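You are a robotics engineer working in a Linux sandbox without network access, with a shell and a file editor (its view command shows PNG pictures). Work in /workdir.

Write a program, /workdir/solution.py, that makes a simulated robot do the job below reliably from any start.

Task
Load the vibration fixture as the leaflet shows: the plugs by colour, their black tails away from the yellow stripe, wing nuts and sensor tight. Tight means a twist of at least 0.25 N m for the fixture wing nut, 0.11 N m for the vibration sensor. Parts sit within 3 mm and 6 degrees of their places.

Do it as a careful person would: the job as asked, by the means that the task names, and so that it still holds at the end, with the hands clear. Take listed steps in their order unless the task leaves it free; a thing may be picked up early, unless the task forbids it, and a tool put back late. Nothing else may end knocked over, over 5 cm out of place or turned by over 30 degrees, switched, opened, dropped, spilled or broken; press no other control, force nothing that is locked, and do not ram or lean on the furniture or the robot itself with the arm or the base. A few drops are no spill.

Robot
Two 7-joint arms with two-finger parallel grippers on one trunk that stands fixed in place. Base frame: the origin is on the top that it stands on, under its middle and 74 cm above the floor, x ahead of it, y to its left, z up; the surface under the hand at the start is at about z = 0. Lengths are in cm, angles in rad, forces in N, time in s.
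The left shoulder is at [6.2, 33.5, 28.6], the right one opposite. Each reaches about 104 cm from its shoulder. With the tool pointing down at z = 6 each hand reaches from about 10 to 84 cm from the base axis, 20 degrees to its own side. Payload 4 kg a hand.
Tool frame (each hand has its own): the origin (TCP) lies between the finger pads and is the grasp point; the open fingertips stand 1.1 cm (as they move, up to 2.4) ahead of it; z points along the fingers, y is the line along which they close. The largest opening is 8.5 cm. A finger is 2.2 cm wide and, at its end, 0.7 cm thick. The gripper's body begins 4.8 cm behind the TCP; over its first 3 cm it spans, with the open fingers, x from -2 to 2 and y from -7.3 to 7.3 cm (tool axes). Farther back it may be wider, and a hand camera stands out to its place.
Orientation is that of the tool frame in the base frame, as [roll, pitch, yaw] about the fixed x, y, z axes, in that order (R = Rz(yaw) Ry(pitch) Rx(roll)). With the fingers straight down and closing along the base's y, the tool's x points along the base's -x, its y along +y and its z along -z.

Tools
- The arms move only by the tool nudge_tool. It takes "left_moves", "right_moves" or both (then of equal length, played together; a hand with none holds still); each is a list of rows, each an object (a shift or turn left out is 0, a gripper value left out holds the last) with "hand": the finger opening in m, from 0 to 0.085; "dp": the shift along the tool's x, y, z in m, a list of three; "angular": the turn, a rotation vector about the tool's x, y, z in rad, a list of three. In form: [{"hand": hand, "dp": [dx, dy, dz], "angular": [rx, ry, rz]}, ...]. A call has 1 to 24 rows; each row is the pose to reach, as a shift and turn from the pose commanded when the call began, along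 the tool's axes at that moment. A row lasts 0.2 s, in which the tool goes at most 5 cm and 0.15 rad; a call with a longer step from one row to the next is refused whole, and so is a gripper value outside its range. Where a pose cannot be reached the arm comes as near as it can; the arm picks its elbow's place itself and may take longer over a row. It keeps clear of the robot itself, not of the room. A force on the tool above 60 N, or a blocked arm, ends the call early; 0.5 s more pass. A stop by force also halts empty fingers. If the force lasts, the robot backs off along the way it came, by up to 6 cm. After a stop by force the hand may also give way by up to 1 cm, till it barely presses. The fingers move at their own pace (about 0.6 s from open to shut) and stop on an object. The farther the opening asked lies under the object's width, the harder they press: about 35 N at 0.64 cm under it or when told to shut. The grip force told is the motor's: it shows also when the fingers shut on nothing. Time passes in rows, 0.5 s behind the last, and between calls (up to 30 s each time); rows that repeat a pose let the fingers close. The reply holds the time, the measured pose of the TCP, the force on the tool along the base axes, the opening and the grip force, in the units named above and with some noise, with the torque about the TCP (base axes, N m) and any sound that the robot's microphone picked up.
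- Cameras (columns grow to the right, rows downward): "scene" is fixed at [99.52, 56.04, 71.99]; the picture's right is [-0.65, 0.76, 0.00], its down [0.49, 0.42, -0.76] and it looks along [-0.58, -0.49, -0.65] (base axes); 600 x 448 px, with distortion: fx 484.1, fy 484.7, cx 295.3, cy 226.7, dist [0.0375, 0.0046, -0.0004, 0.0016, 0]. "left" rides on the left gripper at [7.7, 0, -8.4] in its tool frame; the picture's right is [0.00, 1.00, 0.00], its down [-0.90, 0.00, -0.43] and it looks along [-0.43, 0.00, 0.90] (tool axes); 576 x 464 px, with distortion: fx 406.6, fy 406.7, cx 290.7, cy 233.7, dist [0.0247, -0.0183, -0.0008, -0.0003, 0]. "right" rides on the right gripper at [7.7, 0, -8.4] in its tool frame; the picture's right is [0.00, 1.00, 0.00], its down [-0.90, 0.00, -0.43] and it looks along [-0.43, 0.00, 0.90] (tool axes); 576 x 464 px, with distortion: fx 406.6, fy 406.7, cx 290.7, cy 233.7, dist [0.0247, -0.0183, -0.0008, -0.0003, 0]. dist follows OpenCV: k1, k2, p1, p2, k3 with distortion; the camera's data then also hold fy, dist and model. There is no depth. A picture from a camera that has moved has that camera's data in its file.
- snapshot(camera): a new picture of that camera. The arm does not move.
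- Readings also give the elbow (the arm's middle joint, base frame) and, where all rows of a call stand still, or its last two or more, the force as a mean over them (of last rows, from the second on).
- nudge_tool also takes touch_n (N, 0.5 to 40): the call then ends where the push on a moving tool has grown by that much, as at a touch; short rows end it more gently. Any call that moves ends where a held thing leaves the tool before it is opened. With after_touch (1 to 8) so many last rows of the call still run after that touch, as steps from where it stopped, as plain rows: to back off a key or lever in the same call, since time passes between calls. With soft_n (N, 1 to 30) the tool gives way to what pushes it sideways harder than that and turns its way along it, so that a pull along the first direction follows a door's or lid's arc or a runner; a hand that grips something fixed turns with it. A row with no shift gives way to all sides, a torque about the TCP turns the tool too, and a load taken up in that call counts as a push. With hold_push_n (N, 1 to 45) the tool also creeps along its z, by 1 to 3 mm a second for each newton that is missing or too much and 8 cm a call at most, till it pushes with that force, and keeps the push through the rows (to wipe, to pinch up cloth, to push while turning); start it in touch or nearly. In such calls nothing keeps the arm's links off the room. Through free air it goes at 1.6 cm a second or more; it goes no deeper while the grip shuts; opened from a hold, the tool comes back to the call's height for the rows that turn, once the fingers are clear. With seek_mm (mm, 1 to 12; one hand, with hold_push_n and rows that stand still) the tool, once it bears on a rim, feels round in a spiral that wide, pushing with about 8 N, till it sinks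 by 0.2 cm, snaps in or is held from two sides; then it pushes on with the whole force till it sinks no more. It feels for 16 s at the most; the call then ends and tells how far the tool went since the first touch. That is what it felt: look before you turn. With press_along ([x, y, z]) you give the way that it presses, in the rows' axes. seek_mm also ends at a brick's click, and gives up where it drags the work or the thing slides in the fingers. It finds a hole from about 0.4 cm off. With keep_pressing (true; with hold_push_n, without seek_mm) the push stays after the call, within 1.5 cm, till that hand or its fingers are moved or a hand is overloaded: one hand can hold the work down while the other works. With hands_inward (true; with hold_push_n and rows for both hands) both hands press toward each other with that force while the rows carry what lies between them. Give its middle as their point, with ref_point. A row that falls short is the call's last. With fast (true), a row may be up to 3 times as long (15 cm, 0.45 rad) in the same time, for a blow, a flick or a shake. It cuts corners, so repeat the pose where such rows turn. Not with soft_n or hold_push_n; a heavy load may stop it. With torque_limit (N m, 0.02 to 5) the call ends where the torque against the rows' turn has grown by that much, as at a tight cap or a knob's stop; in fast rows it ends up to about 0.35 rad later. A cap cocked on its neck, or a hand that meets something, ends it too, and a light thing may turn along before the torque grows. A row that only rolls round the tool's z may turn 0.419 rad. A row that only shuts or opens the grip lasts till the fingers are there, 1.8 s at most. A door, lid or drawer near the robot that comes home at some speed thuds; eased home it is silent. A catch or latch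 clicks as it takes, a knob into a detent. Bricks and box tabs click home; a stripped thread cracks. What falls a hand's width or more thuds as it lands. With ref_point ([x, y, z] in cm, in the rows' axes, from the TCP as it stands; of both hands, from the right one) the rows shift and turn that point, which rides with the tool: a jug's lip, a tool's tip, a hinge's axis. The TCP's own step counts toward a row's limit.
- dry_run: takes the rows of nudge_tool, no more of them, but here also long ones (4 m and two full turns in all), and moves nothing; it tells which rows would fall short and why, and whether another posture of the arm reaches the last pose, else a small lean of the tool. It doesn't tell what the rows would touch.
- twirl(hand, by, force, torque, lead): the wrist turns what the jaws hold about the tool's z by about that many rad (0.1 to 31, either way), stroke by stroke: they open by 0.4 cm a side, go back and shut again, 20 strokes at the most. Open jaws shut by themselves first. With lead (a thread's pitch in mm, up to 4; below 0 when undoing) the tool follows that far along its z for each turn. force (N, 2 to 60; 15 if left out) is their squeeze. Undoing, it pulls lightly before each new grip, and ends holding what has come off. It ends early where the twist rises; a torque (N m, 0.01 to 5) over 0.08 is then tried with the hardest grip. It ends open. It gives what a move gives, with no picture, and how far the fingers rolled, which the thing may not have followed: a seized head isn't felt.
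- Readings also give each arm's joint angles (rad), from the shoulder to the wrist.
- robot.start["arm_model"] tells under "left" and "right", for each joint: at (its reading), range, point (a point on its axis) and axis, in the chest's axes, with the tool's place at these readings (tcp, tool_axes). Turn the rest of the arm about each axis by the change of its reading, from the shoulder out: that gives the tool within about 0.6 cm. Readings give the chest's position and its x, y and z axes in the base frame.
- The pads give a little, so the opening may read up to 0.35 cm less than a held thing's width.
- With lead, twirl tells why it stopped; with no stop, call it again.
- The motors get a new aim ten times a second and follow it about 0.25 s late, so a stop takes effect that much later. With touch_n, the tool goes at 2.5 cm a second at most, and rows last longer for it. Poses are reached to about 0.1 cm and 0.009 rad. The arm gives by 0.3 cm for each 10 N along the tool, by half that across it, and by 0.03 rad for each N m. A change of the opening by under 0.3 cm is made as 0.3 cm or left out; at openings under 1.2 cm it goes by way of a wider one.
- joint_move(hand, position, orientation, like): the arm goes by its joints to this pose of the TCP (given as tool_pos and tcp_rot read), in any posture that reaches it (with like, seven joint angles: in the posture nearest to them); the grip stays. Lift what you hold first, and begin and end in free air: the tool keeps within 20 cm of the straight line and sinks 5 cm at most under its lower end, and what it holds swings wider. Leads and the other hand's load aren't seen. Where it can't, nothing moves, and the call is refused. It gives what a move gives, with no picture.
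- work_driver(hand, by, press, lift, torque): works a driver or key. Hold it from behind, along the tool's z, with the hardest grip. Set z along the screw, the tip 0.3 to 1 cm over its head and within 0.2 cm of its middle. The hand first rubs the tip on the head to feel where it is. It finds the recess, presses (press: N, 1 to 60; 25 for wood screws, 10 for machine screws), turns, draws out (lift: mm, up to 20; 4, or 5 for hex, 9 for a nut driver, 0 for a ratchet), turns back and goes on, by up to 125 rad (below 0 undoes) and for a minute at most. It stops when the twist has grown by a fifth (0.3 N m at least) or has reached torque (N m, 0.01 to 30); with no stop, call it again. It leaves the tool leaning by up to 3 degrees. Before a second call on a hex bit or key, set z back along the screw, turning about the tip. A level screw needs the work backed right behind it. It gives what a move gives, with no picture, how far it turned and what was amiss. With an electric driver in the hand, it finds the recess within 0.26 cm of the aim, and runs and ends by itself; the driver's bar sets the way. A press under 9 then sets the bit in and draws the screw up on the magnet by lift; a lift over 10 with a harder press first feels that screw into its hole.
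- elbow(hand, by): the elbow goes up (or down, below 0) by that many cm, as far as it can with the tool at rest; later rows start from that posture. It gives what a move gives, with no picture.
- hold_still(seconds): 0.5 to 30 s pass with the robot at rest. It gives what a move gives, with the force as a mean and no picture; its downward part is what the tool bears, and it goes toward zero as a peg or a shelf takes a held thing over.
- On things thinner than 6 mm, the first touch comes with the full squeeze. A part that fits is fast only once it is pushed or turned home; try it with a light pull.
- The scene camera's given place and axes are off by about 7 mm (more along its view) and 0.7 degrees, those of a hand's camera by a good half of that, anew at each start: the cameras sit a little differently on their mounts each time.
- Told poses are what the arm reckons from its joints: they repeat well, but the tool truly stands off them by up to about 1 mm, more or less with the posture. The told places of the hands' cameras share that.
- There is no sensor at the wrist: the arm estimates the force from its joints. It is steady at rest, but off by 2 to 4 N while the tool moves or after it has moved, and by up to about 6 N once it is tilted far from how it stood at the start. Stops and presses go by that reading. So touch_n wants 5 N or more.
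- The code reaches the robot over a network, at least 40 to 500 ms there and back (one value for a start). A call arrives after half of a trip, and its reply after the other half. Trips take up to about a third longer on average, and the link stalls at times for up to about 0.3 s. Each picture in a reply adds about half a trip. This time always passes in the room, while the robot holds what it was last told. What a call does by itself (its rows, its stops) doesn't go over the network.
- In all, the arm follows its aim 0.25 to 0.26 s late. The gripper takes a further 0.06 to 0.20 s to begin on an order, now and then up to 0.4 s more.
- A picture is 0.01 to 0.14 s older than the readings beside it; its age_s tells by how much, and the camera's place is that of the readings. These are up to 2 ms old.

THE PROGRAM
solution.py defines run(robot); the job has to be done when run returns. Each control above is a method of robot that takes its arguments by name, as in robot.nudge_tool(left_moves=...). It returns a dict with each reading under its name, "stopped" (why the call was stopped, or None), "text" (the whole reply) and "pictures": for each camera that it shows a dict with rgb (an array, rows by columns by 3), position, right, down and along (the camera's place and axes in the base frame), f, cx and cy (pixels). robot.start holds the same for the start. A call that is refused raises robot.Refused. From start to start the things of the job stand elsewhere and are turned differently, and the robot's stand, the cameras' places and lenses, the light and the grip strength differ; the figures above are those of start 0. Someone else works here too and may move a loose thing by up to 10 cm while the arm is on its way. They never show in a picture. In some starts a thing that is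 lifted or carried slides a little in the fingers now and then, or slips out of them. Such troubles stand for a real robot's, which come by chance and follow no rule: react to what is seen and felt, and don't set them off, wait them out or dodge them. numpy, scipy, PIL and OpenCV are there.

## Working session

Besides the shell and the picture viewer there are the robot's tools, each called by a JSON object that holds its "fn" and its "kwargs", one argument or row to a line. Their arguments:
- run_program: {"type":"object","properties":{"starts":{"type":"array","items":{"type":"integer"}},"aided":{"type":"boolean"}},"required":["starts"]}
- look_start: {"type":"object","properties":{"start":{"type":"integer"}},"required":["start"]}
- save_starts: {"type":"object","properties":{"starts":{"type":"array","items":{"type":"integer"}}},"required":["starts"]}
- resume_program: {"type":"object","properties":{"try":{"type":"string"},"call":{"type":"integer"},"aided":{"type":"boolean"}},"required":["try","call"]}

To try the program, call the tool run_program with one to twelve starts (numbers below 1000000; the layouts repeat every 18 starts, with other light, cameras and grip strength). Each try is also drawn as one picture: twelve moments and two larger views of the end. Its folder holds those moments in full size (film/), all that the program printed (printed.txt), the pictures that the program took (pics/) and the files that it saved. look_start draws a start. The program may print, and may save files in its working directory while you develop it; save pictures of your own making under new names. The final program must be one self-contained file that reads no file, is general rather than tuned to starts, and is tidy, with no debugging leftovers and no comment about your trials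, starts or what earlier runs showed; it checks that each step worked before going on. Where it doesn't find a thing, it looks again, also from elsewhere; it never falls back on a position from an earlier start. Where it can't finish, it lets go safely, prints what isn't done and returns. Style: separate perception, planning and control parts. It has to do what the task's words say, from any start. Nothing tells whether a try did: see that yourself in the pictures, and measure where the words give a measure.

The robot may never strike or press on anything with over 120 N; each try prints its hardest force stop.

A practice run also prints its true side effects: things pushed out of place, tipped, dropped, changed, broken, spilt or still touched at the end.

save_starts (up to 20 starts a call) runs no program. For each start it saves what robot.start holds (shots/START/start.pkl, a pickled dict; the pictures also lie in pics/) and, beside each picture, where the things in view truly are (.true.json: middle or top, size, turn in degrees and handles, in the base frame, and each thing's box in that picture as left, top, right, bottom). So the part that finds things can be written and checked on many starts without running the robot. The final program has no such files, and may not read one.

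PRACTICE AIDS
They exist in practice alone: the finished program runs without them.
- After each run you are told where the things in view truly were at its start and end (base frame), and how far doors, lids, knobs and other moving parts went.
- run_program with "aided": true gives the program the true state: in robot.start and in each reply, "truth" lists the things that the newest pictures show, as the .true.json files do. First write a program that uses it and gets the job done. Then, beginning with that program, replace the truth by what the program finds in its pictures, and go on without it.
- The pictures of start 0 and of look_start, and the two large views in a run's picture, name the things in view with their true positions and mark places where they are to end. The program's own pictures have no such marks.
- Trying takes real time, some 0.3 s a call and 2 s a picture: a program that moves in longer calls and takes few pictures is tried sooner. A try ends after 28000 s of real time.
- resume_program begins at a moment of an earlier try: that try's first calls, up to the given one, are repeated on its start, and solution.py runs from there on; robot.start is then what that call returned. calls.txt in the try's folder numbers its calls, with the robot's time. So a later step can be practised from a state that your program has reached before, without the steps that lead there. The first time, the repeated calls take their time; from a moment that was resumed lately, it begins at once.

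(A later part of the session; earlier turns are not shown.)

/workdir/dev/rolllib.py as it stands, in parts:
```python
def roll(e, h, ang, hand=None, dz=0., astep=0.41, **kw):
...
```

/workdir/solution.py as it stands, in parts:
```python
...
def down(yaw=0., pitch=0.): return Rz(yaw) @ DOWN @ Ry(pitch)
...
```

View /workdir/pics/m.png

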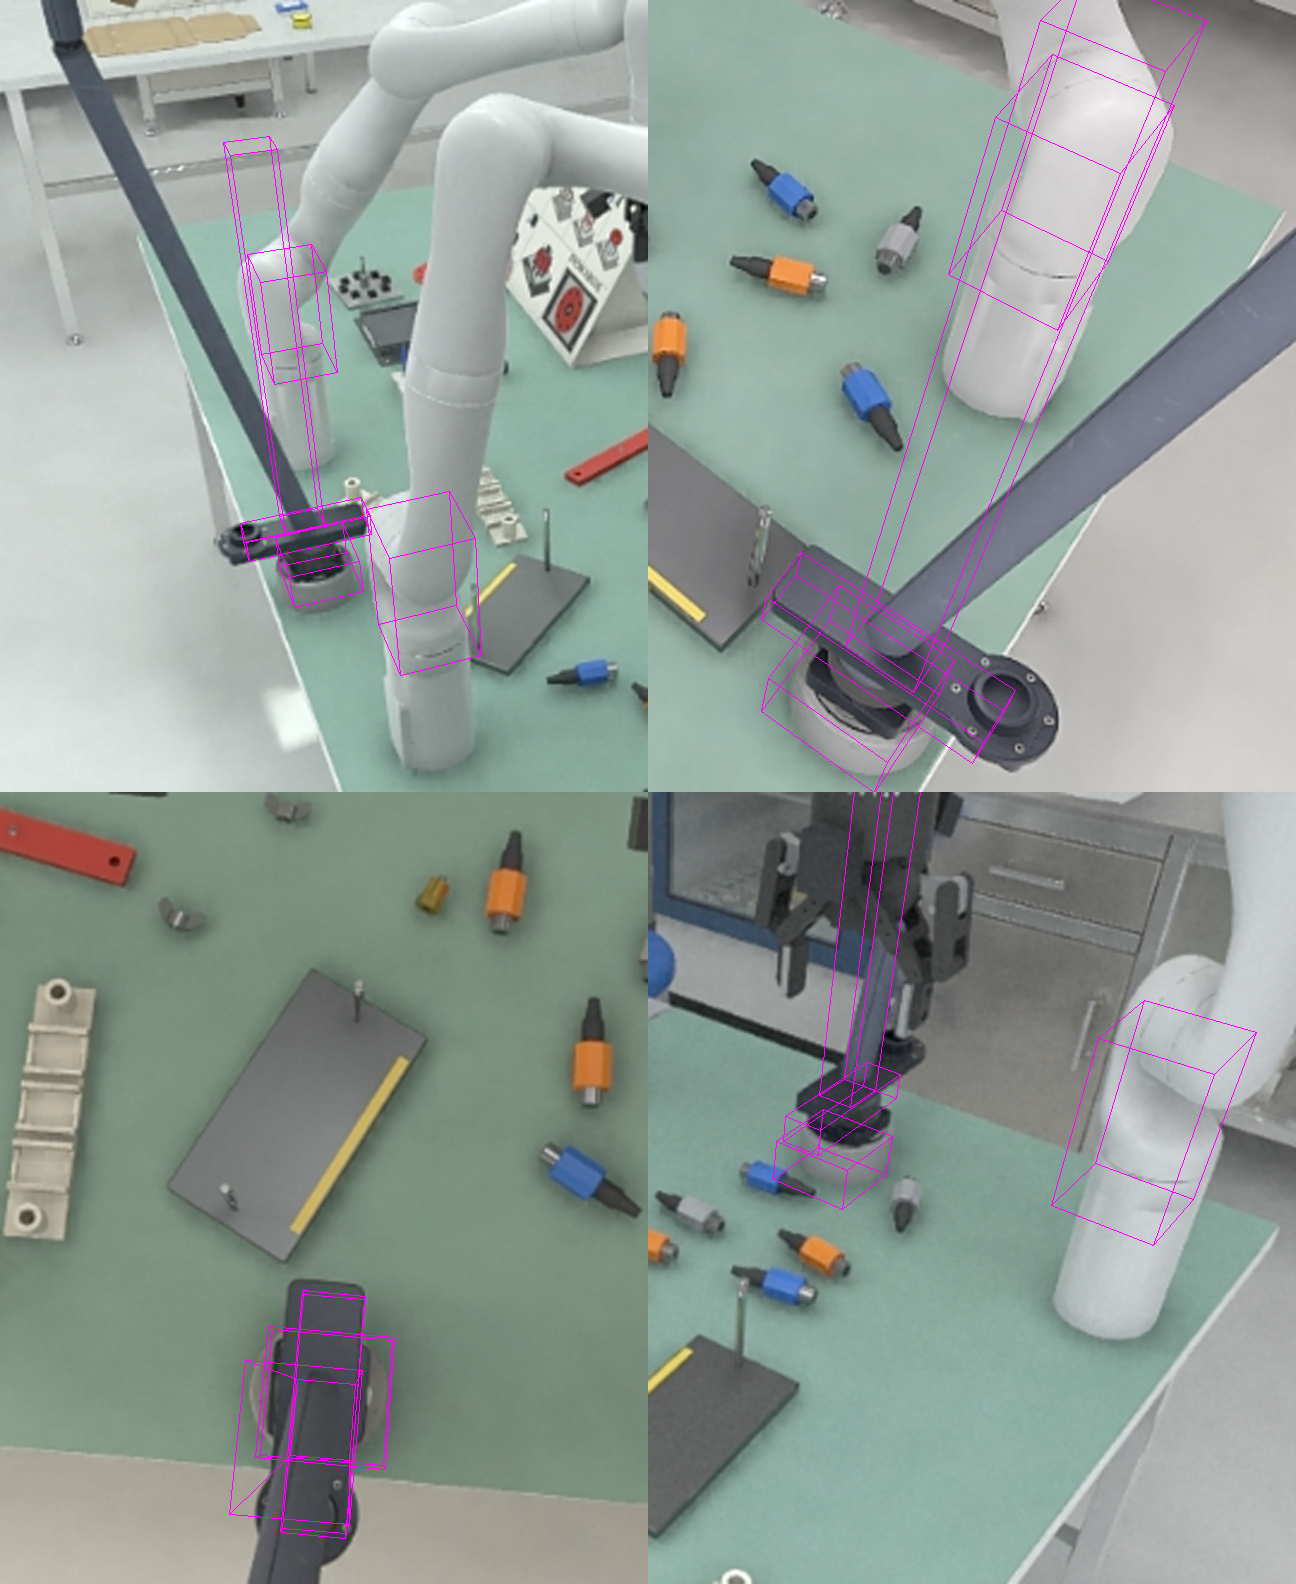

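```bash
cd /workdir; grep -h "^move\|touch at\|^grip" runs/019_start3/log.txt | cut -c1-210 | head -36; cat dev/rolllib.py; grep -h "sound\|left the" -r runs/*/printed.txt runs/*/log.txt | cut -c1-330 | head -5; tail -5 runs/019_start3/calls.txt | cut -c1-200
```

```text
move left [60.32 -4.57  6.29] err [ 0.   -0.04  0.02] [ 0.002 -0.002  0.003] F [-2.4, -0.8, -1.0] w 4.64 q [0.611, 1.066, 0.021, 0.885, -0.023, 1.19, -2.909] t 27.9 stop None [] 1.3
move left [60.32 -4.57  2.79] err [-0.07 -0.03 -0.04] [0.002 0.    0.003] F [-1.1, -0.4, -2.7] w 4.64 q [0.613, 1.108, 0.026, 0.909, -0.028, 1.124, -2.908] t 29.7 stop None [] 0.8
move left [60.32 -4.57  1.59] err [ 0.03 -0.02  0.58] [0.002 0.    0.003] F [-1.9, -0.7, -0.5] w 4.64 q [0.614, 1.117, 0.03, 0.911, -0.031, 1.114, -2.906] t 31.4 stop stopped in row 3 (left hand): the force on 
   touch at [60.35, -4.59, 2.17] stopped in row 3 (left hand): the force on the tool changed by as much as was asked; the commanded pose now lies on the row's line, as far along as the tool got [0.28, -0.21, -0
move left [60.32 -4.57  2.15] err [-0.04  0.04  0.02] [ 0.002 -0.002 -0.006] F [-1.3, -1.9, -0.4] w 4.64 q [0.614, 1.115, 0.031, 0.916, -0.033, 1.11, -2.913] t 32.4 stop None [] 0.8
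grip 3.3 -> 3.88 21.8 [-1.3, 0.2, 2.0] None
move left [60.32 -4.57 20.29] err [-0.08 -0.02  0.03] [ 0.    -0.002 -0.006] F [-1.7, -1.5, -0.1] w 3.88 q [0.621, 0.962, 0.061, 0.653, -0.052, 1.527, -2.911] t 36.6 stop None [] 2.0
move left [50.   31.    3.29] err [-0.04 -0.04 -0.03] [ 0.004 -0.    -0.004] F [-3.5, -0.4, -0.8] w 3.88 q [0.052, 0.7, 0.014, 1.878, -0.016, 0.56, 1.538] t 52.2 stop None [] 1.8
move left [50.   31.    1.79] err [0.01 0.01 0.49] [ 0.004 -0.    -0.004] F [-0.9, -1.5, 0.0] w 3.88 q [0.051, 0.721, 0.01, 1.88, -0.012, 0.539, 1.536] t 54.1 stop stopped in row 4 (left hand): the force on the
   touch at [50.01, 31.01, 2.28] stopped in row 4 (left hand): the force on the tool changed by as much as was asked; the commanded pose now lies on the row's line, as far along as the tool got [0.34, -0.09, -0
grip 4.6 -> 4.56 0.1 [-1.2, -2.1, -0.4] None
move left [50.   31.    6.29] err [-0.03 -0.03  0.08] [0.002 0.    0.005] F [0.0, -1.3, -1.1] w 4.56 q [0.045, 0.637, 0.003, 1.859, -0.003, 0.644, 1.534] t 56.6 stop None [] 0.8
move left [50.   31.   22.29] err [ 0.04 -0.06 -0.  ] [0.001 0.    0.005] F [-2.7, -2.3, 0.3] w 4.56 q [0.031, 0.393, -0.017, 1.648, 0.009, 1.101, 1.524] t 58.9 stop None [] 1.0
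move left [50.12 31.1   6.55] err [-0.04  0.01 -0.05] [-0.    -0.    -0.002] F [-3.3, 1.2, -0.8] w 4.56 q [0.021, 0.592, -0.028, 1.967, 0.042, 0.475, 1.508] t 62.1 stop None [] 1.0
move left [50.12 31.1   3.05] err [0.   0.01 0.03] [-0. -0. -0.] F [-1.5, -0.2, -0.6] w 4.56 q [0.023, 0.668, -0.024, 1.986, 0.051, 0.377, 1.499] t 63.8 stop None [] 0.8
move left [50.12 31.1   1.85] err [ 0.01 -0.03  0.62] [-0.002 -0.    -0.002] F [-2.5, -0.4, -0.4] w 4.6 q [0.024, 0.682, -0.026, 1.988, 0.052, 0.363, 1.496] t 65.4 stop stopped in row 3 (left hand): the force o
   touch at [50.13, 31.07, 2.47] stopped in row 3 (left hand): the force on the tool changed by as much as was asked; the commanded pose now lies on the row's line, as far along as the tool got [0.15, -0.41, -0
move left [50.12 31.1   2.45] err [-0.04  0.05  0.02] [-0. -0. -0.] F [-1.5, -1.1, 0.7] w 4.56 q [0.023, 0.682, -0.026, 1.991, 0.054, 0.36, 1.497] t 66.5 stop None [] 0.7
grip 3.3 -> 3.27 0.0 [-1.5, -2.6, 0.6] None
grip 4.6 -> 4.56 0.1 [-2.2, -2.9, -0.7] None
move left [50.12 31.1   6.55] err [-0.05 -0.02  0.02] [ 0.004 -0.    -0.   ] F [-2.6, -1.6, -0.2] w 4.56 q [0.014, 0.59, -0.04, 1.969, 0.056, 0.471, 1.494] t 71.6 stop None [] 0.7
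move left [50.68 31.1   6.55] err [-0.09  0.04 -0.04] [0.001 0.003 0.006] F [-1.6, -1.5, -0.4] w 4.56 q [0.002, 0.702, -0.049, 1.712, 0.031, 0.836, 1.496] t 73.5 stop None [] 0.8
move left [50.68 31.1   3.05] err [0.03 0.07 0.03] [0.001 0.001 0.007] F [-3.5, -0.6, -0.5] w 4.56 q [0.002, 0.766, -0.049, 1.728, 0.038, 0.756, 1.492] t 75.2 stop None [] 0.7
move left [50.68 31.1   1.85] err [-0.    0.05  0.58] [0.003 0.001 0.007] F [-2.0, -1.9, 1.2] w 4.6 q [0.002, 0.778, -0.051, 1.733, 0.042, 0.738, 1.489] t 76.9 stop stopped in row 3 (left hand): the force on th
   touch at [50.68, 31.15, 2.43] stopped in row 3 (left hand): the force on the tool changed by as much as was asked; the commanded pose now lies on the row's line, as far along as the tool got [0.44, 0.02, -0.
move left [50.68 31.1   2.41] err [-0.07  0.04  0.05] [ 0.003  0.002 -0.003] F [-3.4, -0.2, -0.5] w 4.56 q [0.003, 0.777, -0.047, 1.737, 0.038, 0.737, 1.482] t 78.0 stop None [] 0.6
grip 3.3 -> 3.88 17.5 [-0.8, -2.0, 2.0] None
grip 4.6 -> 4.56 0.0 [-1.6, -2.7, 0.8] None
move left [50.68 31.1   6.55] err [-0.04  0.07 -0.02] [ 0.003  0.003 -0.005] F [-0.8, -1.5, -2.0] w 4.56 q [-0.003, 0.702, -0.058, 1.714, 0.04, 0.833, 1.478] t 83.3 stop None [] 0.6
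move left [50.68 31.    6.55] err [-0.07 -0.05 -0.08] [ 0.001  0.001 -0.003] F [-1.3, -1.7, -1.1] w 4.56 q [0.0, 0.703, -0.058, 1.712, 0.04, 0.834, 1.475] t 84.9 stop None [] 0.7
move left [50.68 31.    3.05] err [-0.04  0.01 -0.05] [ 0.001  0.001 -0.003] F [-0.7, 0.1, 0.3] w 4.56 q [0.0, 0.768, -0.058, 1.731, 0.047, 0.752, 1.47] t 86.6 stop None [] 0.8
move left [50.68 31.    1.85] err [-0.01  0.02  0.58] [ 0.003  0.002 -0.003] F [-4.8, -1.9, -0.1] w 4.56 q [-0.002, 0.778, -0.059, 1.733, 0.049, 0.738, 1.47] t 88.3 stop stopped in row 3 (left hand): the force 
   touch at [50.67, 31.02, 2.43] stopped in row 3 (left hand): the force on the tool changed by as much as was asked; the commanded pose now lies on the row's line, as far along as the tool got [0.41, -0.47, -0
move left [50.68 31.    2.41] err [0.01 0.02 0.05] [-0.002 -0.007 -0.004] F [-3.8, -1.5, 0.9] w 4.56 q [0.007, 0.782, -0.054, 1.726, 0.054, 0.749, 1.463] t 89.4 stop None [] 2.0
grip 3.3 -> 3.84 17.4 [-1.7, 1.7, 1.8] None
grip 4.6 -> 4.64 0.1 [-1.9, -0.9, 1.2] None

def roll(e, h, ang, hand=None, dz=0., astep=0.41, **kw):
    p, R = e.cmd[h]; n = int(np.ceil(abs(ang)/astep)); rows = []
    for k in range(1, n+1):
        row = {'angular': [0, 0, ang*k/n]}
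        if dz: row['dp'] = [0, 0, dz*k/n/100]
        if hand is not None: row['hand'] = hand/100
        rows.append(row)
    r = e.r.nudge_tool(**{h+'_moves': rows}, **kw); e.last = r
    e.cmd[h] = e.meas(h) if (r['stopped'] or 'hold_push_n' in kw) else (p+R[:, 2]*dz, R@Rz(ang))
    print('roll', round(ang, 2), 't', r['time_s'], r[h+'_tool_pos'], r[h+'_tcp_rot'], 'F', r[h+'_wrist_force'], 'M', r[h+'_moment'], r[h+'_width'], r[h+'_joint angles'], (r['stopped'] or '')[:60], r.get('sound', ''))
    return r

jmove left [44.9 12.6 22. ] ik [ 0.48  0.39  0.    1.66 -0.    1.09 -0.53] 0.0 got [0.412, 0.391, -0.199, 1.356, 0.073, 1.408, 0.326] err [ 0.73 -3.73  9.35] t 50.5 stopped (left hand): the held thing left the tool; the commanded pose is now the measured one 2.6
grip 0 -> 0.0 28.2 [0.2, -1.7, 3.1] stopped in row 2 (left hand): the held thing left the tool; the commanded pose is now the measured one
squeeze 3.48 0.1 [-0.3, 0.1, 1.0] stopped in row 2 (left hand): the held thing left the tool; the commanded pose is now the measured one
squeeze 3.61 0.5 [0.7, -0.1, 0.2] stopped in row 12 (right hand): the held thing left the tool; the commanded pose is now the measured one
squeeze 3.38 0.0 [-0.8, 0.0, -0.3] stopped in row 12 (right hand): the held thing left the tool; the commanded pose is now the measured one
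113 188.3 s snapshot
114 189.9 s nudge_tool
115 191.2 s nudge_tool
116 193.8 s nudge_tool
117 194.2 s snapshot
```

```bash
cd /workdir; cat > src/1_geometry.py <<'EOF'
"""Loads the vibration fixture: saddles, plugs, clamp bar, wing nuts and sensor.

Lengths are in cm, angles in rad, and a pose is a 4 x 4 matrix. The file has five parts:
geometry and part models, perception, planning, control, and the job itself.
"""
import itertools
from dataclasses import dataclass, field
from functools import cached_property

import cv2
import numpy as np
from scipy.spatial.transform import Rotation

# ======================================================================================
# Geometry and part models
# ======================================================================================

PI = np.pi
UP = np.array([0.0, 0.0, 1.0])


def frame(position=(0, 0, 0), rotation=None):
    pose = np.eye(4)
    pose[:3, 3] = position
    if rotation is not None:
        pose[:3, :3] = rotation
    return pose


def shift(x=0.0, y=0.0, z=0.0):
    return frame((x, y, z))


def turn(vector):
    """Pose that turns by a rotation vector."""
    return frame(rotation=cv2.Rodrigues(np.asarray(vector, float))[0])


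def about_x(angle):
    return turn((angle, 0, 0))


def about_y(angle):
    return turn((0, angle, 0))


def about_z(angle):
    return turn((0, 0, angle))


def inverse(pose):
    back = pose[:3, :3].T
    return frame(-back @ pose[:3, 3], back)


def apply(pose, points):
    return np.asarray(points, float) @ pose[:3, :3].T + pose[:3, 3]


def place_of(pose):
    return pose[:3, 3]


def yaw_of(pose):
    return np.arctan2(pose[1, 0], pose[0, 0])


def rotation_vector(pose):
    return Rotation.from_matrix(pose[:3, :3]).as_rotvec()


def apart(a, b):
    """Distance and angle between two poses."""
    step = inverse(a) @ b
    return np.linalg.norm(place_of(step)), np.linalg.norm(rotation_vector(step))


def nudged(pose, change):
    """The pose shifted by change[:3] and turned about its origin by change[3:], in outer axes."""
    return frame(place_of(pose) + change[:3], turn(change[3:])[:3, :3] @ pose[:3, :3])


def raised(pose, height):
    return shift(z=height) @ pose


def wrap(angle):
    return (angle + PI) % (2 * PI) - PI


def unit(vector):
    return vector / np.linalg.norm(vector, axis=-1, keepdims=True)


DOWN = about_y(PI)


class Solid:
    """Convex body between two rings of corners. A mark is a flat patch on another body."""

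    def __init__(self, low, high, paint, mark=False):
        self.low, self.high = np.array(low, float), np.array(high, float)
        self.paint, self.mark = paint, mark
        self.corners = np.vstack([self.low, self.high])
        low, high = self.low, self.high
        next_low, next_high = np.roll(low, -1, axis=0), np.roll(high, -1, axis=0)
        cap = np.cross(low[1] - low[0], low[2] - low[0])
        normals = unit(np.vstack([cap, cap, np.cross(next_low - low, high - low)]))
        on_face = np.vstack([low[0], high[0], low])
        outward = np.sign(((on_face - self.corners.mean(0)) * normals).sum(1))
        self.normals = normals * outward[:, None]
        self.offsets = (self.normals * on_face).sum(1)
        sides = 2 + np.arange(len(low))
        self.edges = list(zip(
            np.vstack([low, high, low]), np.vstack([next_low, next_high, high]),
            np.r_[0 * sides, 0 * sides + 1, np.roll(sides, 1)], np.r_[sides, sides, sides]))

    def moved(self, pose):
        return Solid(apply(pose, self.low), apply(pose, self.high), self.paint, self.mark)


def block(xs, ys, zs, paint, mark=False):
    ring = [(xs[0], ys[0]), (xs[1], ys[0]), (xs[1], ys[1]), (xs[0], ys[1])]
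    return Solid(*[[(x, y, z) for x, y in ring] for z in zs], paint, mark)


def column(diameters, zs, paint, x=0.0, sides=20, phase=0.0, mark=False):
    """Upright cylinder, cone or prism; the diameters are taken across the corners."""
    angles = phase + 2 * PI * np.arange(sides) / sides
    rings = [np.c_[x + d / 2 * np.cos(angles), d / 2 * np.sin(angles), np.full(sides, z)]
             for d, z in zip(np.broadcast_to(diameters, 2), zs)]
    return Solid(*rings, paint, mark)


class Boxes:
    """A set of oriented boxes."""

    def __init__(self, centres, axes, halves):
        self.centres, self.axes, self.halves = centres, axes, halves

    @staticmethod
    def of(*spans):
        """Boxes given by their x, y and z ranges."""
        spans = np.array(spans, float).reshape(-1, 3, 2)
        return Boxes(spans.mean(2), np.tile(np.eye(3), (len(spans), 1, 1)),
                     abs(spans[..., 1] - spans[..., 0]) / 2)

    @staticmethod
    def join(sets):
        return Boxes(*[np.concatenate([getattr(boxes, name) for boxes in sets])
                       for name in ('centres', 'axes', 'halves')])

    def at(self, pose):
        return Boxes(apply(pose, self.centres), pose[:3, :3] @ self.axes, self.halves)

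    def grown(self, margin):
        return Boxes(self.centres, self.axes, self.halves + margin)

    def lowest(self):
        """Height of the lowest corner of each box."""
        return self.centres[:, 2] - (abs(self.axes[:, 2]) * self.halves).sum(1)

    def touches(self, other, margin=0.0):
        """Whether any box comes within the margin of any of the other's (separating axes)."""
        between = other.centres[None] - self.centres[:, None]
        reach = (abs(self.axes) @ self.halves[..., None])[:, None, :, 0] + \
                (abs(other.axes) @ other.halves[..., None])[None, :, :, 0]
        i, j = np.nonzero((abs(between) < reach + margin).all(2))
        if not len(i):
            return False
        own, its = self.axes[i].transpose(0, 2, 1), other.axes[j].transpose(0, 2, 1)
        lines = np.concatenate([own, its, np.cross(own[:, :, None], its[:, None]).reshape(-1, 9, 3)], 1)
        lines /= np.maximum(np.linalg.norm(lines, axis=2, keepdims=True), 1e-6)
        gaps = (abs(lines @ between[i, j][..., None]) - abs(lines @ self.axes[i]) @ self.halves[i][..., None]
                - abs(lines @ other.axes[j]) @ other.halves[j][..., None])
        return bool((gaps.max(1) < max(margin, 1e-3)).any())


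class Shape:
    """What a kind of thing looks like (solids), what room it takes (boxes) and how it can rest."""

    def __init__(self, name, solids, boxes=None, rests=None, period=2 * PI, spacing=0.3):
        self.name, self.solids, self.boxes = name, solids, boxes
        self.rests = {key: self.grounded(pose) for key, pose in (rests or {'level': np.eye(4)}).items()}
        self.period, self.spacing = period, spacing

    @cached_property
    def corners(self):
        return np.vstack([solid.corners for solid in self.solids])

    @cached_property
    def middle(self):
        return (self.corners.min(0) + self.corners.max(0)) / 2

    @cached_property
    def radius(self):
        return np.linalg.norm(self.corners - self.middle, axis=1).max()

    def grounded(self, pose):
        """The pose shifted so that the shape's middle is over the origin and it rests on z = 0."""
        x, y, _ = apply(pose, self.middle)
        return shift(-x, -y, -apply(pose, self.corners)[:, 2].min()) @ pose

    @cached_property
    def edge_points(self):
        """Points along all edges: place, direction, both faces' normals, and the solid's number."""
        rows = []
        for number, solid in enumerate(self.solids):
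            for start, end, one, two in solid.edges:
                length = np.linalg.norm(end - start)
                count = max(1, round(length / self.spacing)) if length > 0.05 else 0
                rows += [(start + (end - start) * (k + 0.5) / count, (end - start) / length,
                          solid.normals[one], solid.normals[two], number) for k in range(count)]
        return [np.array(items) for items in zip(*rows)]

    @cached_property
    def planes(self):
        """Face planes of the bodies (not the marks), and the index at which each body begins."""
        bodies = [solid for solid in self.solids if not solid.mark]
        return (np.vstack([solid.normals for solid in bodies]), np.hstack([solid.offsets for solid in bodies]),
                np.cumsum([0] + [len(solid.offsets) for solid in bodies[:-1]]))


PLATE = 1.4
STUD_X, STUD_TOP = 8.8, 11.5
SLEEVE, SADDLE_FLOOR, POCKET_PITCH = 3.6, 0.8, 4.6
PLUG_WIDTH = 2.8
BAR_THICKNESS, BAR_STUD_TOP = 1.2, 1.9
NUT_SPAN, NUT_BODY = 3.9, 1.7
SENSOR_FLATS = 1.9


def base_shape():
    studs = [column(0.8, (PLATE, STUD_TOP), 'metal', x) for x in (-STUD_X, STUD_X)]
    stripe = block((-8, 8), (-5.05, -4.15), (PLATE, PLATE + 0.02), 'yellow', mark=True)
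    boxes = Boxes.of([(-10.5, 10.5), (-5.5, 5.5), (0, PLATE)],
                     *[[(x - 0.4, x + 0.4), (-0.4, 0.4), (PLATE, STUD_TOP)] for x in (-STUD_X, STUD_X)])
    return Shape('base', [block((-10.5, 10.5), (-5.5, 5.5), (0, PLATE), 'dark'), stripe] + studs, boxes)


def saddle_shape():
    solids = [block((-10, 10), (-2.3, 2.3), (0, SADDLE_FLOOR), 'white')]
    for x in (-POCKET_PITCH, 0, POCKET_PITCH):
        for side in (-1, 1):
            solids.append(block((x + side * 1.47, x + side * 1.93), (-2.3, 2.3), (SADDLE_FLOOR, 1.8), 'white'))
            solids.append(block((x - 1.47, x + 1.47), (side * 1.9, side * 2.3), (SADDLE_FLOOR, 1.2), 'white'))
    for x in (-STUD_X, STUD_X):
        solids.append(column(2.2, (SADDLE_FLOOR, SLEEVE), 'white', x))
        solids.append(column(1.0, (SLEEVE, SLEEVE + 0.01), 'hole', x, mark=True))
    boxes = Boxes.of([(-10, 10), (-2.3, 2.3), (0, 1.8)],
                     *[[(x - 1.1, x + 1.1), (-1.1, 1.1), (1.8, SLEEVE)] for x in (-STUD_X, STUD_X)])
    return Shape('saddle', solids, boxes, period=PI)


def bar_shape():
    solids = [block((-10, 10), (-1.6, 1.6), (0, BAR_THICKNESS), 'red'),
              column(0.45, (BAR_THICKNESS, BAR_STUD_TOP), 'metal')]
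    solids += [column(1.0, (BAR_THICKNESS, BAR_THICKNESS + 0.01), 'hole', x, mark=True) for x in (-STUD_X, STUD_X)]
    boxes = Boxes.of([(-10, 10), (-1.6, 1.6), (0, BAR_THICKNESS)], [(-0.25, 0.25), (-0.25, 0.25), (0, BAR_STUD_TOP)])
    return Shape('bar', solids, boxes, period=PI)


def plug_shape(colour):
    """Origin in the middle of the coloured body, x toward the tail."""
    solids = [column(PLUG_WIDTH / np.cos(PI / 8), (-1.8, 1.8), colour, sides=8, phase=PI / 8),
              column(1.7, (-3.1, -1.8), 'metal'), column(1.7, (1.8, 3.5), 'dark'),
              column((1.45, 0.9), (3.5, 5.6), 'dark')]
    boxes = Boxes.of([(-1.8, 1.8), (-1.4, 1.4), (-1.4, 1.4)], [(-3.1, 5.6), (-0.85, 0.85), (-0.85, 0.85)])
    return Shape(colour + ' plug', [solid.moved(about_y(PI / 2)) for solid in solids], boxes, spacing=0.2)


def nut_shape():
    """Origin in the middle of the foot, z along the thread, wings along x."""
    outline = [(0.8, 0.22), (1.22, 0.3), (1.95, 1.1), (1.95, 1.82), (1.55, 2.0), (1.0, 1.8), (0.72, 1.25)]
    wings = [Solid(*[[(side * r, y, z) for r, z in outline] for y in (-0.2, 0.2)], 'metal') for side in (-1, 1)]
    boxes = Boxes.of([(-0.85, 0.85), (-0.85, 0.85), (0, 1.2)], [(-1.95, 1.95), (-0.2, 0.2), (0.3, 2.0)])
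    lying = about_x(PI / 2)
    rests = {'level': lying, 'rolled left': lying @ about_z(0.34), 'rolled right': lying @ about_z(-0.34),
             'nose down': about_x(2.25), 'upright': np.eye(4), 'inverted': about_x(PI)}
    return Shape('wing nut', [column(NUT_BODY, (0, 1.2), 'metal')] + wings, boxes, rests, spacing=0.15)


def sensor_shape():
    """Origin in the middle of the foot, z along the thread, two flats facing y."""
    solids = [column(SENSOR_FLATS / np.cos(PI / 6), (0, 0.9), 'brass', sides=6),
              column(1.7, (0.9, 2.7), 'brass'), column(0.45, (2.7, 3.2), 'metal', sides=12)]
    boxes = Boxes.of([(-1.1, 1.1), (-0.95, 0.95), (0, 2.7)], [(-0.25, 0.25), (-0.25, 0.25), (2.7, 3.2)])
    return Shape('sensor', solids, boxes, {'level': about_x(1.61), 'upright': np.eye(4)}, spacing=0.15)


def leaflet_shape():
    """Origin in the middle of the front foot edge; the board leans back toward y."""
    lean = about_x(-0.52)
    board = block((-21, 21), (0, 0.3), (0, 30.5), 'white').moved(lean)
    boxes = Boxes.join([Boxes.of([(-21, 21), (0, 10), (0, 30.5)]).at(lean), Boxes.of([(-21, 21), (10, 20), (0, 17)])])
    return Shape('leaflet', [board], boxes, spacing=1.0)


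BASE, SADDLE, BAR, NUT, SENSOR, LEAFLET = (
    base_shape(), saddle_shape(), bar_shape(), nut_shape(), sensor_shape(), leaflet_shape())
PLUGS = {colour: plug_shape(colour) for colour in ('blue', 'orange', 'grey')}


def fingertip(opening):
    """How far the fingertips stand ahead of the TCP at an opening."""
    return np.sqrt(32.6 - (opening / 2 - 0.49) ** 2) - 3.27


def finger_boxes(opening):
    tip, half = fingertip(opening), opening / 2
    return Boxes.of(*[[(-1.1, 1.1), (side * half, side * (half + thickness)), (tip - 3.7, tip - back)]
                      for side in (-1, 1) for thickness, back in ((0.7, 0.0), (1.3, 0.6))])


def hand_boxes(opening):
    """Linkage, body, camera and wrist in the tool frame."""
    tip, links, knuckles = fingertip(opening), opening / 2 + 3.2, max(6.3, opening / 2 + 3.1)
    return Boxes.of([(-1.4, 1.4), (-links, links), (tip - 5.5, tip - 3.5)],
                    [(-2, 2), (-knuckles, knuckles), (-9.8, tip - 5.5)],
                    [(-5.4, 3.7), (-3.7, 3.7), (-13, -8.2)], [(3.7, 10), (-2.3, 2.3), (-13, -8.1)],
                    [(-4.6, 8.1), (-4.6, 4.6), (-17.3, -13)], [(-4.6, 4.6), (-4.6, 4.6), (-36, -17.3)])


CAMERA_ON_TOOL = frame((7.7, 0, -8.4), np.array([[0, -0.9026, -0.4305], [1, 0, 0], [0, -0.4305, 0.9026]]))
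TRUNK = Boxes.of([(-5, 5), (-5, 5), (0, 7)], [(-13, 7.7), (-2.8, 2.8), (6.5, 10.5)], [(-13, 2), (-2, 2), (10, 60)])


@dataclass(eq=False)
class Thing:
    """A thing in the room, as last seen or placed."""
    shape: Shape
    pose: np.ndarray
    rest: str = 'level'
    score: float = 0.0
    mounted: bool = False
    seat: np.ndarray = field(default=None, repr=False)

    @property
    def middle(self):
        return apply(self.pose, self.shape.middle)


EOF
cat > src/3a_reach.py <<'EOF'
# ======================================================================================
# Planning
# ======================================================================================

ROW_SHIFT, ROW_TURN = 4.0, 0.14


class Reach:
    """Kinematics of one arm with its elbow up."""

    def __init__(self, start, side):
        model = start['arm_model'][side]
        points = np.array(model['point']) + start['chest position']
        self.shoulder = points[1]
        self.upper, self.fore = np.linalg.norm(points[3] - points[1]), np.linalg.norm(points[5] - points[3])
        self.hand = np.linalg.norm(np.array(model['tcp']) + start['chest position'] - points[5])
        back, signs = np.eye(4), []
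        for axis, angle in zip(unit(np.array(model['axis'])), model['at']):
            signs.append(np.sign((back[:3, :3] @ axis).sum()))
            back = back @ turn(-angle * axis)
        self.signs = np.array(signs)
        self.tool_at_zero = back[:3, :3] @ np.array(model['tool_axes']).T

    def posture(self, tool):
        """Joint angles, elbow and wrist for a tool pose, or None where the arm can't take it."""
        wrist = place_of(tool) - self.hand * tool[:3, 2]
        x, y, z = wrist - self.shoulder
        out, span = np.hypot(x, y), np.sqrt(x * x + y * y + z * z)
        if not (26.0 < span < self.upper + self.fore - 1.2 and out > 16.0):
            return None
        azimuth = np.arctan2(y, x)
        bend = PI - np.arccos((self.upper ** 2 + self.fore ** 2 - span ** 2) / (2 * self.upper * self.fore))
        lean = np.arctan2(out, z) - np.arctan2(self.fore * np.sin(bend), self.upper + self.fore * np.cos(bend))
        rest = (about_z(azimuth) @ about_y(lean + bend))[:3, :3].T @ tool[:3, :3] @ self.tool_at_zero.T
        joints = np.array([azimuth, lean, 0, bend, np.arctan2(rest[1, 2], rest[0, 2]),
                           np.arccos(np.clip(rest[2, 2], -1, 1)), np.arctan2(rest[2, 1], -rest[2, 0])])
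        if abs(azimuth) > 2.4 or abs(joints[4]) > 2.2 or not 0.2 < joints[5] < 1.97 or abs(joints[6]) > 2.97:
            return None
        elbow = self.shoulder + self.upper * apply(about_z(azimuth) @ about_y(lean), UP)
        return joints * self.signs, elbow, wrist

    def strain(self, tool):
        """How near a reachable pose comes to the arm's limits: 0 is at ease."""
        joints = abs(self.posture(tool)[0])
        near = np.array([joints[6] - 2.4, 0.75 - joints[3], joints[3] - 2.2, 0.5 - joints[5], joints[5] - 1.7])
        return 4 * np.maximum(near, 0).sum()

    @staticmethod
    def forearm(elbow, wrist):
        along = unit(elbow - wrist)
        across = unit(np.cross(UP, along))
        return Boxes((elbow + wrist)[None] / 2, np.c_[along, across, np.cross(along, across)][None],
                     np.array([[np.linalg.norm(elbow - wrist) / 2, 5.0, 4.8]]))


def straight(start, goal, long_way=False, stride=ROW_SHIFT):
    """Evenly spaced poses after start up to goal; the tool's tilt and spin change separately."""
    tilts, spins = [], []
    for pose in (start, goal):
        axis = np.cross(-UP, pose[:3, 2])
        size = np.linalg.norm(axis)
        tilts.append(axis * (np.arctan2(size, -pose[2, 2]) / max(size, 1e-9)))
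        spins.append(yaw_of(turn(-tilts[-1]) @ pose @ DOWN))
    tilt, spin, way = tilts[1] - tilts[0], wrap(spins[1] - spins[0]), place_of(goal) - place_of(start)
    if long_way:
        spin -= 2 * PI * np.sign(spin)
    count = int(np.ceil(max(np.linalg.norm(way) / stride, (np.linalg.norm(tilt) + abs(spin)) / ROW_TURN, 1e-6)))
    return [frame(place_of(start) + way * k) @ turn(tilts[0] + tilt * k) @ about_z(spins[0] + spin * k) @ DOWN
            for k in np.arange(1, count + 1) / count]


class Space:
    """Where one arm may go among given obstacles, with its opening and what it holds."""

    def __init__(self, reach, obstacles, opening, load=None):
        self.reach, self.obstacles, self.load = reach, obstacles, load
        self.fingers, self.hand = finger_boxes(opening), hand_boxes(opening)

    def allows(self, tool, margin=0.0):
        posture = self.reach.posture(tool)
        if posture is None:
            return False
        hand = Boxes.join([self.hand.at(tool).grown(0.25), Reach.forearm(*posture[1:])])
        near = self.fingers.at(tool)
        if self.load is not None:
            near = Boxes.join([near, self.load.at(tool)])
        return (hand.lowest().min() > 0.5 + margin and near.lowest().min() > margin - 0.45
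                and not Boxes.join([hand, near]).touches(self.obstacles, margin))

    def passable(self, start, poses, margin):
        """Whether the arm can follow the poses; less room is asked close to both ends."""
        postures = [self.reach.posture(pose) for pose in poses]
        if any(posture is None for posture in postures):
            return False
        first = self.reach.posture(start)
        joints = [posture[0] for posture in ([first] if first else []) + postures]
        if len(joints) > 1 and abs(np.diff(joints, axis=0)).max() > 0.8:
            return False
        ends = np.array([place_of(start), place_of(poses[-1])])
        for before, pose in zip([start] + poses, poses):
            for probe in (straight(before, pose, stride=2.0) if place_of(pose)[2] < 22 else [pose]):
                from_ends = np.linalg.norm(ends[:, :2] - place_of(probe)[:2], axis=1).min()
                if not self.allows(probe, min(margin, 0.3 * from_ends)):
                    return False
        return True

    def route(self, start, goal, margin=1.0):
        """The lowest clear way between two poses, as a list of rows; None if there is none."""
        lifts = sorted(itertools.product((0, 4, 9, 16, 26, 36), repeat=2), key=sum)
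        for detour in (False, True):
            for rise, fall in lifts:
                leave, arrive = raised(start, rise), raised(goal, fall)
                if (rise and not self.allows(leave)) or (fall and not self.allows(arrive)):
                    continue
                for long_way in (False, True):
                    across = straight(leave, arrive, long_way, ROW_SHIFT / (2 if detour else 1))
                    poses = ((straight(start, leave) if rise else []) + (self.bowed(leave, across) if detour else across)
                             + (straight(arrive, goal) if fall else []))
                    if self.passable(start, poses, margin):
                        return poses
        return None

    def bowed(self, start, poses):
        """The poses moved from their straight line toward the arm's easy working radius."""
        bowed = []
        for k, pose in enumerate(poses, 1):
            out = (place_of(pose) - self.reach.shoulder) * (1, 1, 0)
            length = np.linalg.norm(place_of(poses[-1]) - place_of(start))
            push = np.clip(45 - np.linalg.norm(out), -0.3 * length, 0.3 * length) * np.sin(PI * k / len(poses))
            bowed.append(frame(unit(out) * push) @ pose)
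        return bowed


def looking_at(target, distance, yaw, slant=0.0):
    """Tool pose whose camera sees the target in mid picture; at slant 0 it looks straight down."""
    rotation = about_z(yaw) @ DOWN @ about_y(0.445 - slant)
    return frame(target) @ rotation @ frame(-apply(CAMERA_ON_TOOL, (0, 0, distance)))


EOF
cat > src/4a_arm.py <<'EOF'
# ======================================================================================
# Control
# ======================================================================================

class Trouble(Exception):
    """A step did not work."""


class Slipped(Trouble):
    """What the hand held has left it."""


class Arm:
    """One arm with its gripper and camera; keeps track of the commanded pose."""

    def __init__(self, robot, side):
        self.robot, self.side = robot, side
        self.reach = Reach(robot.start, side)
        self.reply = robot.start
        self.aim = self.pose
        self.opening = min(self.width, 8.5)
        self.mount = np.eye(4)

    def reading(self, name):
        return np.array(self.reply[f'{self.side}_{name}'], float)

    @property
    def pose(self):
        return frame(self.reading('tool_pos'), Rotation.from_euler('xyz', self.reading('tcp_rot')).as_matrix())

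    @property
    def width(self):
        return float(self.reading('width'))

    def rows(self, poses, opening=None):
        rows = []
        for pose in poses:
            step = inverse(self.aim) @ pose
            rows.append({'dp': (place_of(step) / 100).tolist(), 'angular': rotation_vector(step).tolist()})
            if opening is not None:
                rows[-1]['hand'] = float(np.clip(opening, 0, 8.5)) / 100
        return {f'{self.side}_moves': rows}

    def follow(self, poses, opening=None, **options):
        """Moves through the poses; returns why it stopped early, or None."""
        if opening is not None:
            self.opening = opening
        for first in range(0, len(poses), 24):
            part = poses[first:first + 24]
            self.reply = self.robot.nudge_tool(**self.rows(part, opening), **options)
            self.aim = part[-1]
            stopped = self.reply['stopped']
            distance, angle = apart(self.aim, self.pose)
            if stopped or distance > 0.5 or angle > 0.05 or 'hold_push_n' in options:
                self.aim = self.pose
                return stopped or 'fell short'
        return None

    def move(self, goal, opening=None, stride=ROW_SHIFT, **options):
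        return self.follow(straight(self.aim, goal, stride=stride), opening, **options)

    def grip(self, opening):
        return self.follow([self.aim] * 2, opening)

    def swing_to(self, goal):
        """Goes by the joints to a pose in free air, ending with the elbow up."""
        self.reply = self.robot.joint_move(
            hand=self.side, position=place_of(goal).tolist(), like=self.reach.posture(goal)[0].tolist(),
            orientation=Rotation.from_matrix(goal[:3, :3]).as_euler('xyz').tolist())
        self.aim = self.pose if self.reply['stopped'] else goal
        return self.reply['stopped']

    def picture(self):
        return self.robot.snapshot(camera=self.side)['pictures'][self.side]


EOF
cat > dev/gather.py <<'EOF'
import pickle, sys, time
def truth_pose(t):
    a = np.radians(t['yaw']); return shift(t['centre'][0], t['centre'][1], 0) @ about_z(a)
def run(robot):
    log = open('log.txt', 'w'); P = lambda *a: print(*a, file=log, flush=True)
    T = robot.start['truth']; arms = {s: Arm(robot, s) for s in ('left', 'right')}
    base = truth_pose([t for t in T if 'base' in t['name']][0]); leaf = truth_pose([t for t in T if t['name'] == 'leaflet'][0]) @ shift(y=-9.65)
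    obstacles = Boxes.join([TRUNK, BASE.boxes.at(base), LEAFLET.boxes.at(leaf).grown(1.5)])
    def snap(a, name):
        r = robot.snapshot(camera=a.side); pickle.dump(dict(pic=r['pictures'][a.side], tool=a.pose, width=a.width, truth=r.get('truth'), side=a.side), open(f'{a.side}_{name}.pkl', 'wb'))
    def go(a, g, opening=None):
        t = time.time(); path = Space(a.reach, obstacles, 8.5).route(a.aim, g)
        if path is None: P('no route', a.side, np.round(place_of(g), 1)); return False
        t = time.time()-t; s = a.follow(path, opening)
        P(a.side, len(path), round(t, 2), np.round(place_of(g), 1), s, np.round(a.reach.posture(g)[0], 2), a.reading('joint angles'), a.reply['time_s'])
        return True
    def outward(a, xy): return np.arctan2(xy[1]-a.reach.shoulder[1], xy[0]-a.reach.shoulder[0])+PI
    park = {s: shift(30, y, 42) @ about_z(outward(arms[s], (30, y))) @ DOWN for s, y in (('left', 55), ('right', -55))}
    for s, a in arms.items():
        a.move(raised(a.aim, 42-a.aim[2, 3])); P(a.swing_to(park[s]), a.reading('joint angles'), a.reply['time_s'])
    for s, spots in (('left', [(68, 12), (42, 16), (18, 8)]), ('right', [(20, -20), (38, -35), (55, -14)])):
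        a = arms[s]
        for i, xy in enumerate(spots):
            if go(a, looking_at((*xy, 0), 50, outward(a, xy))): snap(a, f'survey{i}')
        if s == 'left' or base[0, 3] < 30:
            c = place_of(base); y0 = outward(a, c)
            for i, (dy, h, off) in enumerate([(-2.0, 24, (0, 0)), (0, 24, (0, 0)), (2.0, 24, (0, 0)), (1.0, 17, (0, 0)), (0, 26, (0, 7)), (0, 26, (0, -7))]):
                if go(a, frame(c+h*UP) @ about_z(y0+dy) @ DOWN @ shift(*off), [8.5, 6, 3, 1.5, 0, 4.6][i]): snap(a, f'cal{i}')
            g = a.aim
            for k in range(3):
                g = g @ shift(1, .5, 1); a.move(g); e = [place_of(inverse(g) @ a.pose).round(3)]
                for j in range(3):
                    a.follow([a.aim @ inverse(a.pose) @ g]); e.append(place_of(inverse(g) @ a.pose).round(3))
                a.move(a.aim @ shift(z=.5), stride=.25); e.append(place_of(inverse(g @ shift(z=.5)) @ a.pose).round(3))
                P('settle', *e)
        if s == 'left':
            n = 0
            for t in T:
                if ('nut' in t['name'] or 'sensor' in t['name'] or 'grey' in t['name']) and t['centre'][1] > -10 and t['centre'][0] > 14:
                    c = np.array([*t['centre'][:2], 0])
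                    if go(a, frame(c+11*UP) @ about_z(outward(a, c)+0.8) @ DOWN, 4.6): snap(a, f'near{n}'); n += 1
        go(a, park[s], 8.5)
EOF
cat src/1_geometry.py src/3a_reach.py src/4a_arm.py dev/gather.py > solution.py; python - <<'EOF'
import sys; sys.path.insert(0,'/workdir')
from solution import *
st=pickle.load(open('/workdir/shots/0/start.pkl','rb'))
class R: start=st
for s in ('left','right'):
    a=Arm(R,s); print(a.reach.signs,a.reach.tool_at_zero.round(2).tolist(),a.reach.upper,a.reach.fore,a.reach.hand); print(a.reach.posture(a.pose),a.reading('joint angles'))
    for xy in [(68, 12), (42, 16), (18, 8)] if s=='left' else [(20, -20), (38, -35), (55, -14)]:
        g=looking_at((*xy,0),50,np.arctan2(xy[1]-a.reach.shoulder[1], xy[0]-a.reach.shoulder[0])+PI); p=a.reach.posture(g); print(xy,place_of(g).round(1),p and p[0].round(2))
print({k:(v[:3,3].round(2)) for k,v in NUT.rests.items()})
EOF
```

```text
[-1.  1.  1.  1.  1.  1.  1.] [[-1.0, -0.0, 0.0], [0.0, -1.0, -0.0], [0.0, -0.0, 1.0]] 42.08030893422718 31.439920483360005 30.950006462034867
(array([ 5.33592242e-01,  3.35937939e-03,  0.00000000e+00,  1.66204615e+00,
       -6.00678164e-04,  1.47588783e+00,  2.60658329e+00]), array([ 6.36171189, 33.40809838, 70.66007149]), array([33.30997079, 17.48834261, 67.69000103])) [ 0.473  0.005 -0.04   1.662  0.     1.475  2.628]
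(68, 12) [64.9 13.1 39.1] [0.33 0.42 0.   1.14 0.   1.13 0.  ]
(42, 16) [39.  17.5 39.1] [ 0.45 -0.2   0.    1.86  0.    1.04  0.  ]
(18, 8) [16.6 11.  39.1] None
[ 1.  1. -1.  1. -1.  1. -1.] [[-1.0, -0.0, -0.0], [0.0, -1.0, -0.0], [-0.0, -0.0, 1.0]] 42.084526847761985 31.44521267220179 30.950001615508853
(array([ 3.97945360e-01,  1.94312420e-01, -0.00000000e+00,  1.42141922e+00,
        4.43036816e-04,  1.52604650e+00,  2.74391011e+00]), array([ 13.31119624, -30.36090035,  69.87252415]), array([ 42.26999253, -18.18739263,  68.45999905])) [-0.326  0.318 -1.     1.41   0.265  1.557  2.487]
(20, -20) [ 17.6 -22.3  39.1] None
(38, -35) [ 34.7 -34.8  39.1] None
(55, -14) [ 51.9 -15.2  39.1] [ 0.38  0.12 -0.    1.56 -0.    1.02 -0.  ]
{'level': array([0.  , 1.  , 0.85]), 'rolled left': array([0.  , 1.  , 0.85]), 'rolled right': array([0.  , 1.  , 0.85]), 'nose down': array([0.  , 0.78, 1.42]), 'upright': array([0., 0., 0.]), 'inverted': array([0., 0., 2.])}
```

```bash
cd /workdir; python - <<'EOF'
s=open('dev/gather.py').read()
s=s.replace("""            if go(a, looking_at((*xy, 0), 50, outward(a, xy))): snap(a, f'survey{i}')
""","""            for slant, dy in [(0, 0), (.2, 0), (.3, .8), (.3, -.8), (.445, 0), (.445, .8), (.445, -.8), (.1, 1.6), (.1, -1.6)]:
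                g = looking_at((*xy, 0), 50+5*slant, outward(a, xy)+dy, slant)
                if a.reach.posture(g) is not None and a.reach.strain(g) < .3 and go(a, g): snap(a, f'survey{i}'); break
""")
open('dev/gather.py','w').write(s)
EOF
cat src/1_geometry.py src/3a_reach.py src/4a_arm.py dev/gather.py > solution.py
```

```text
(no output)
```

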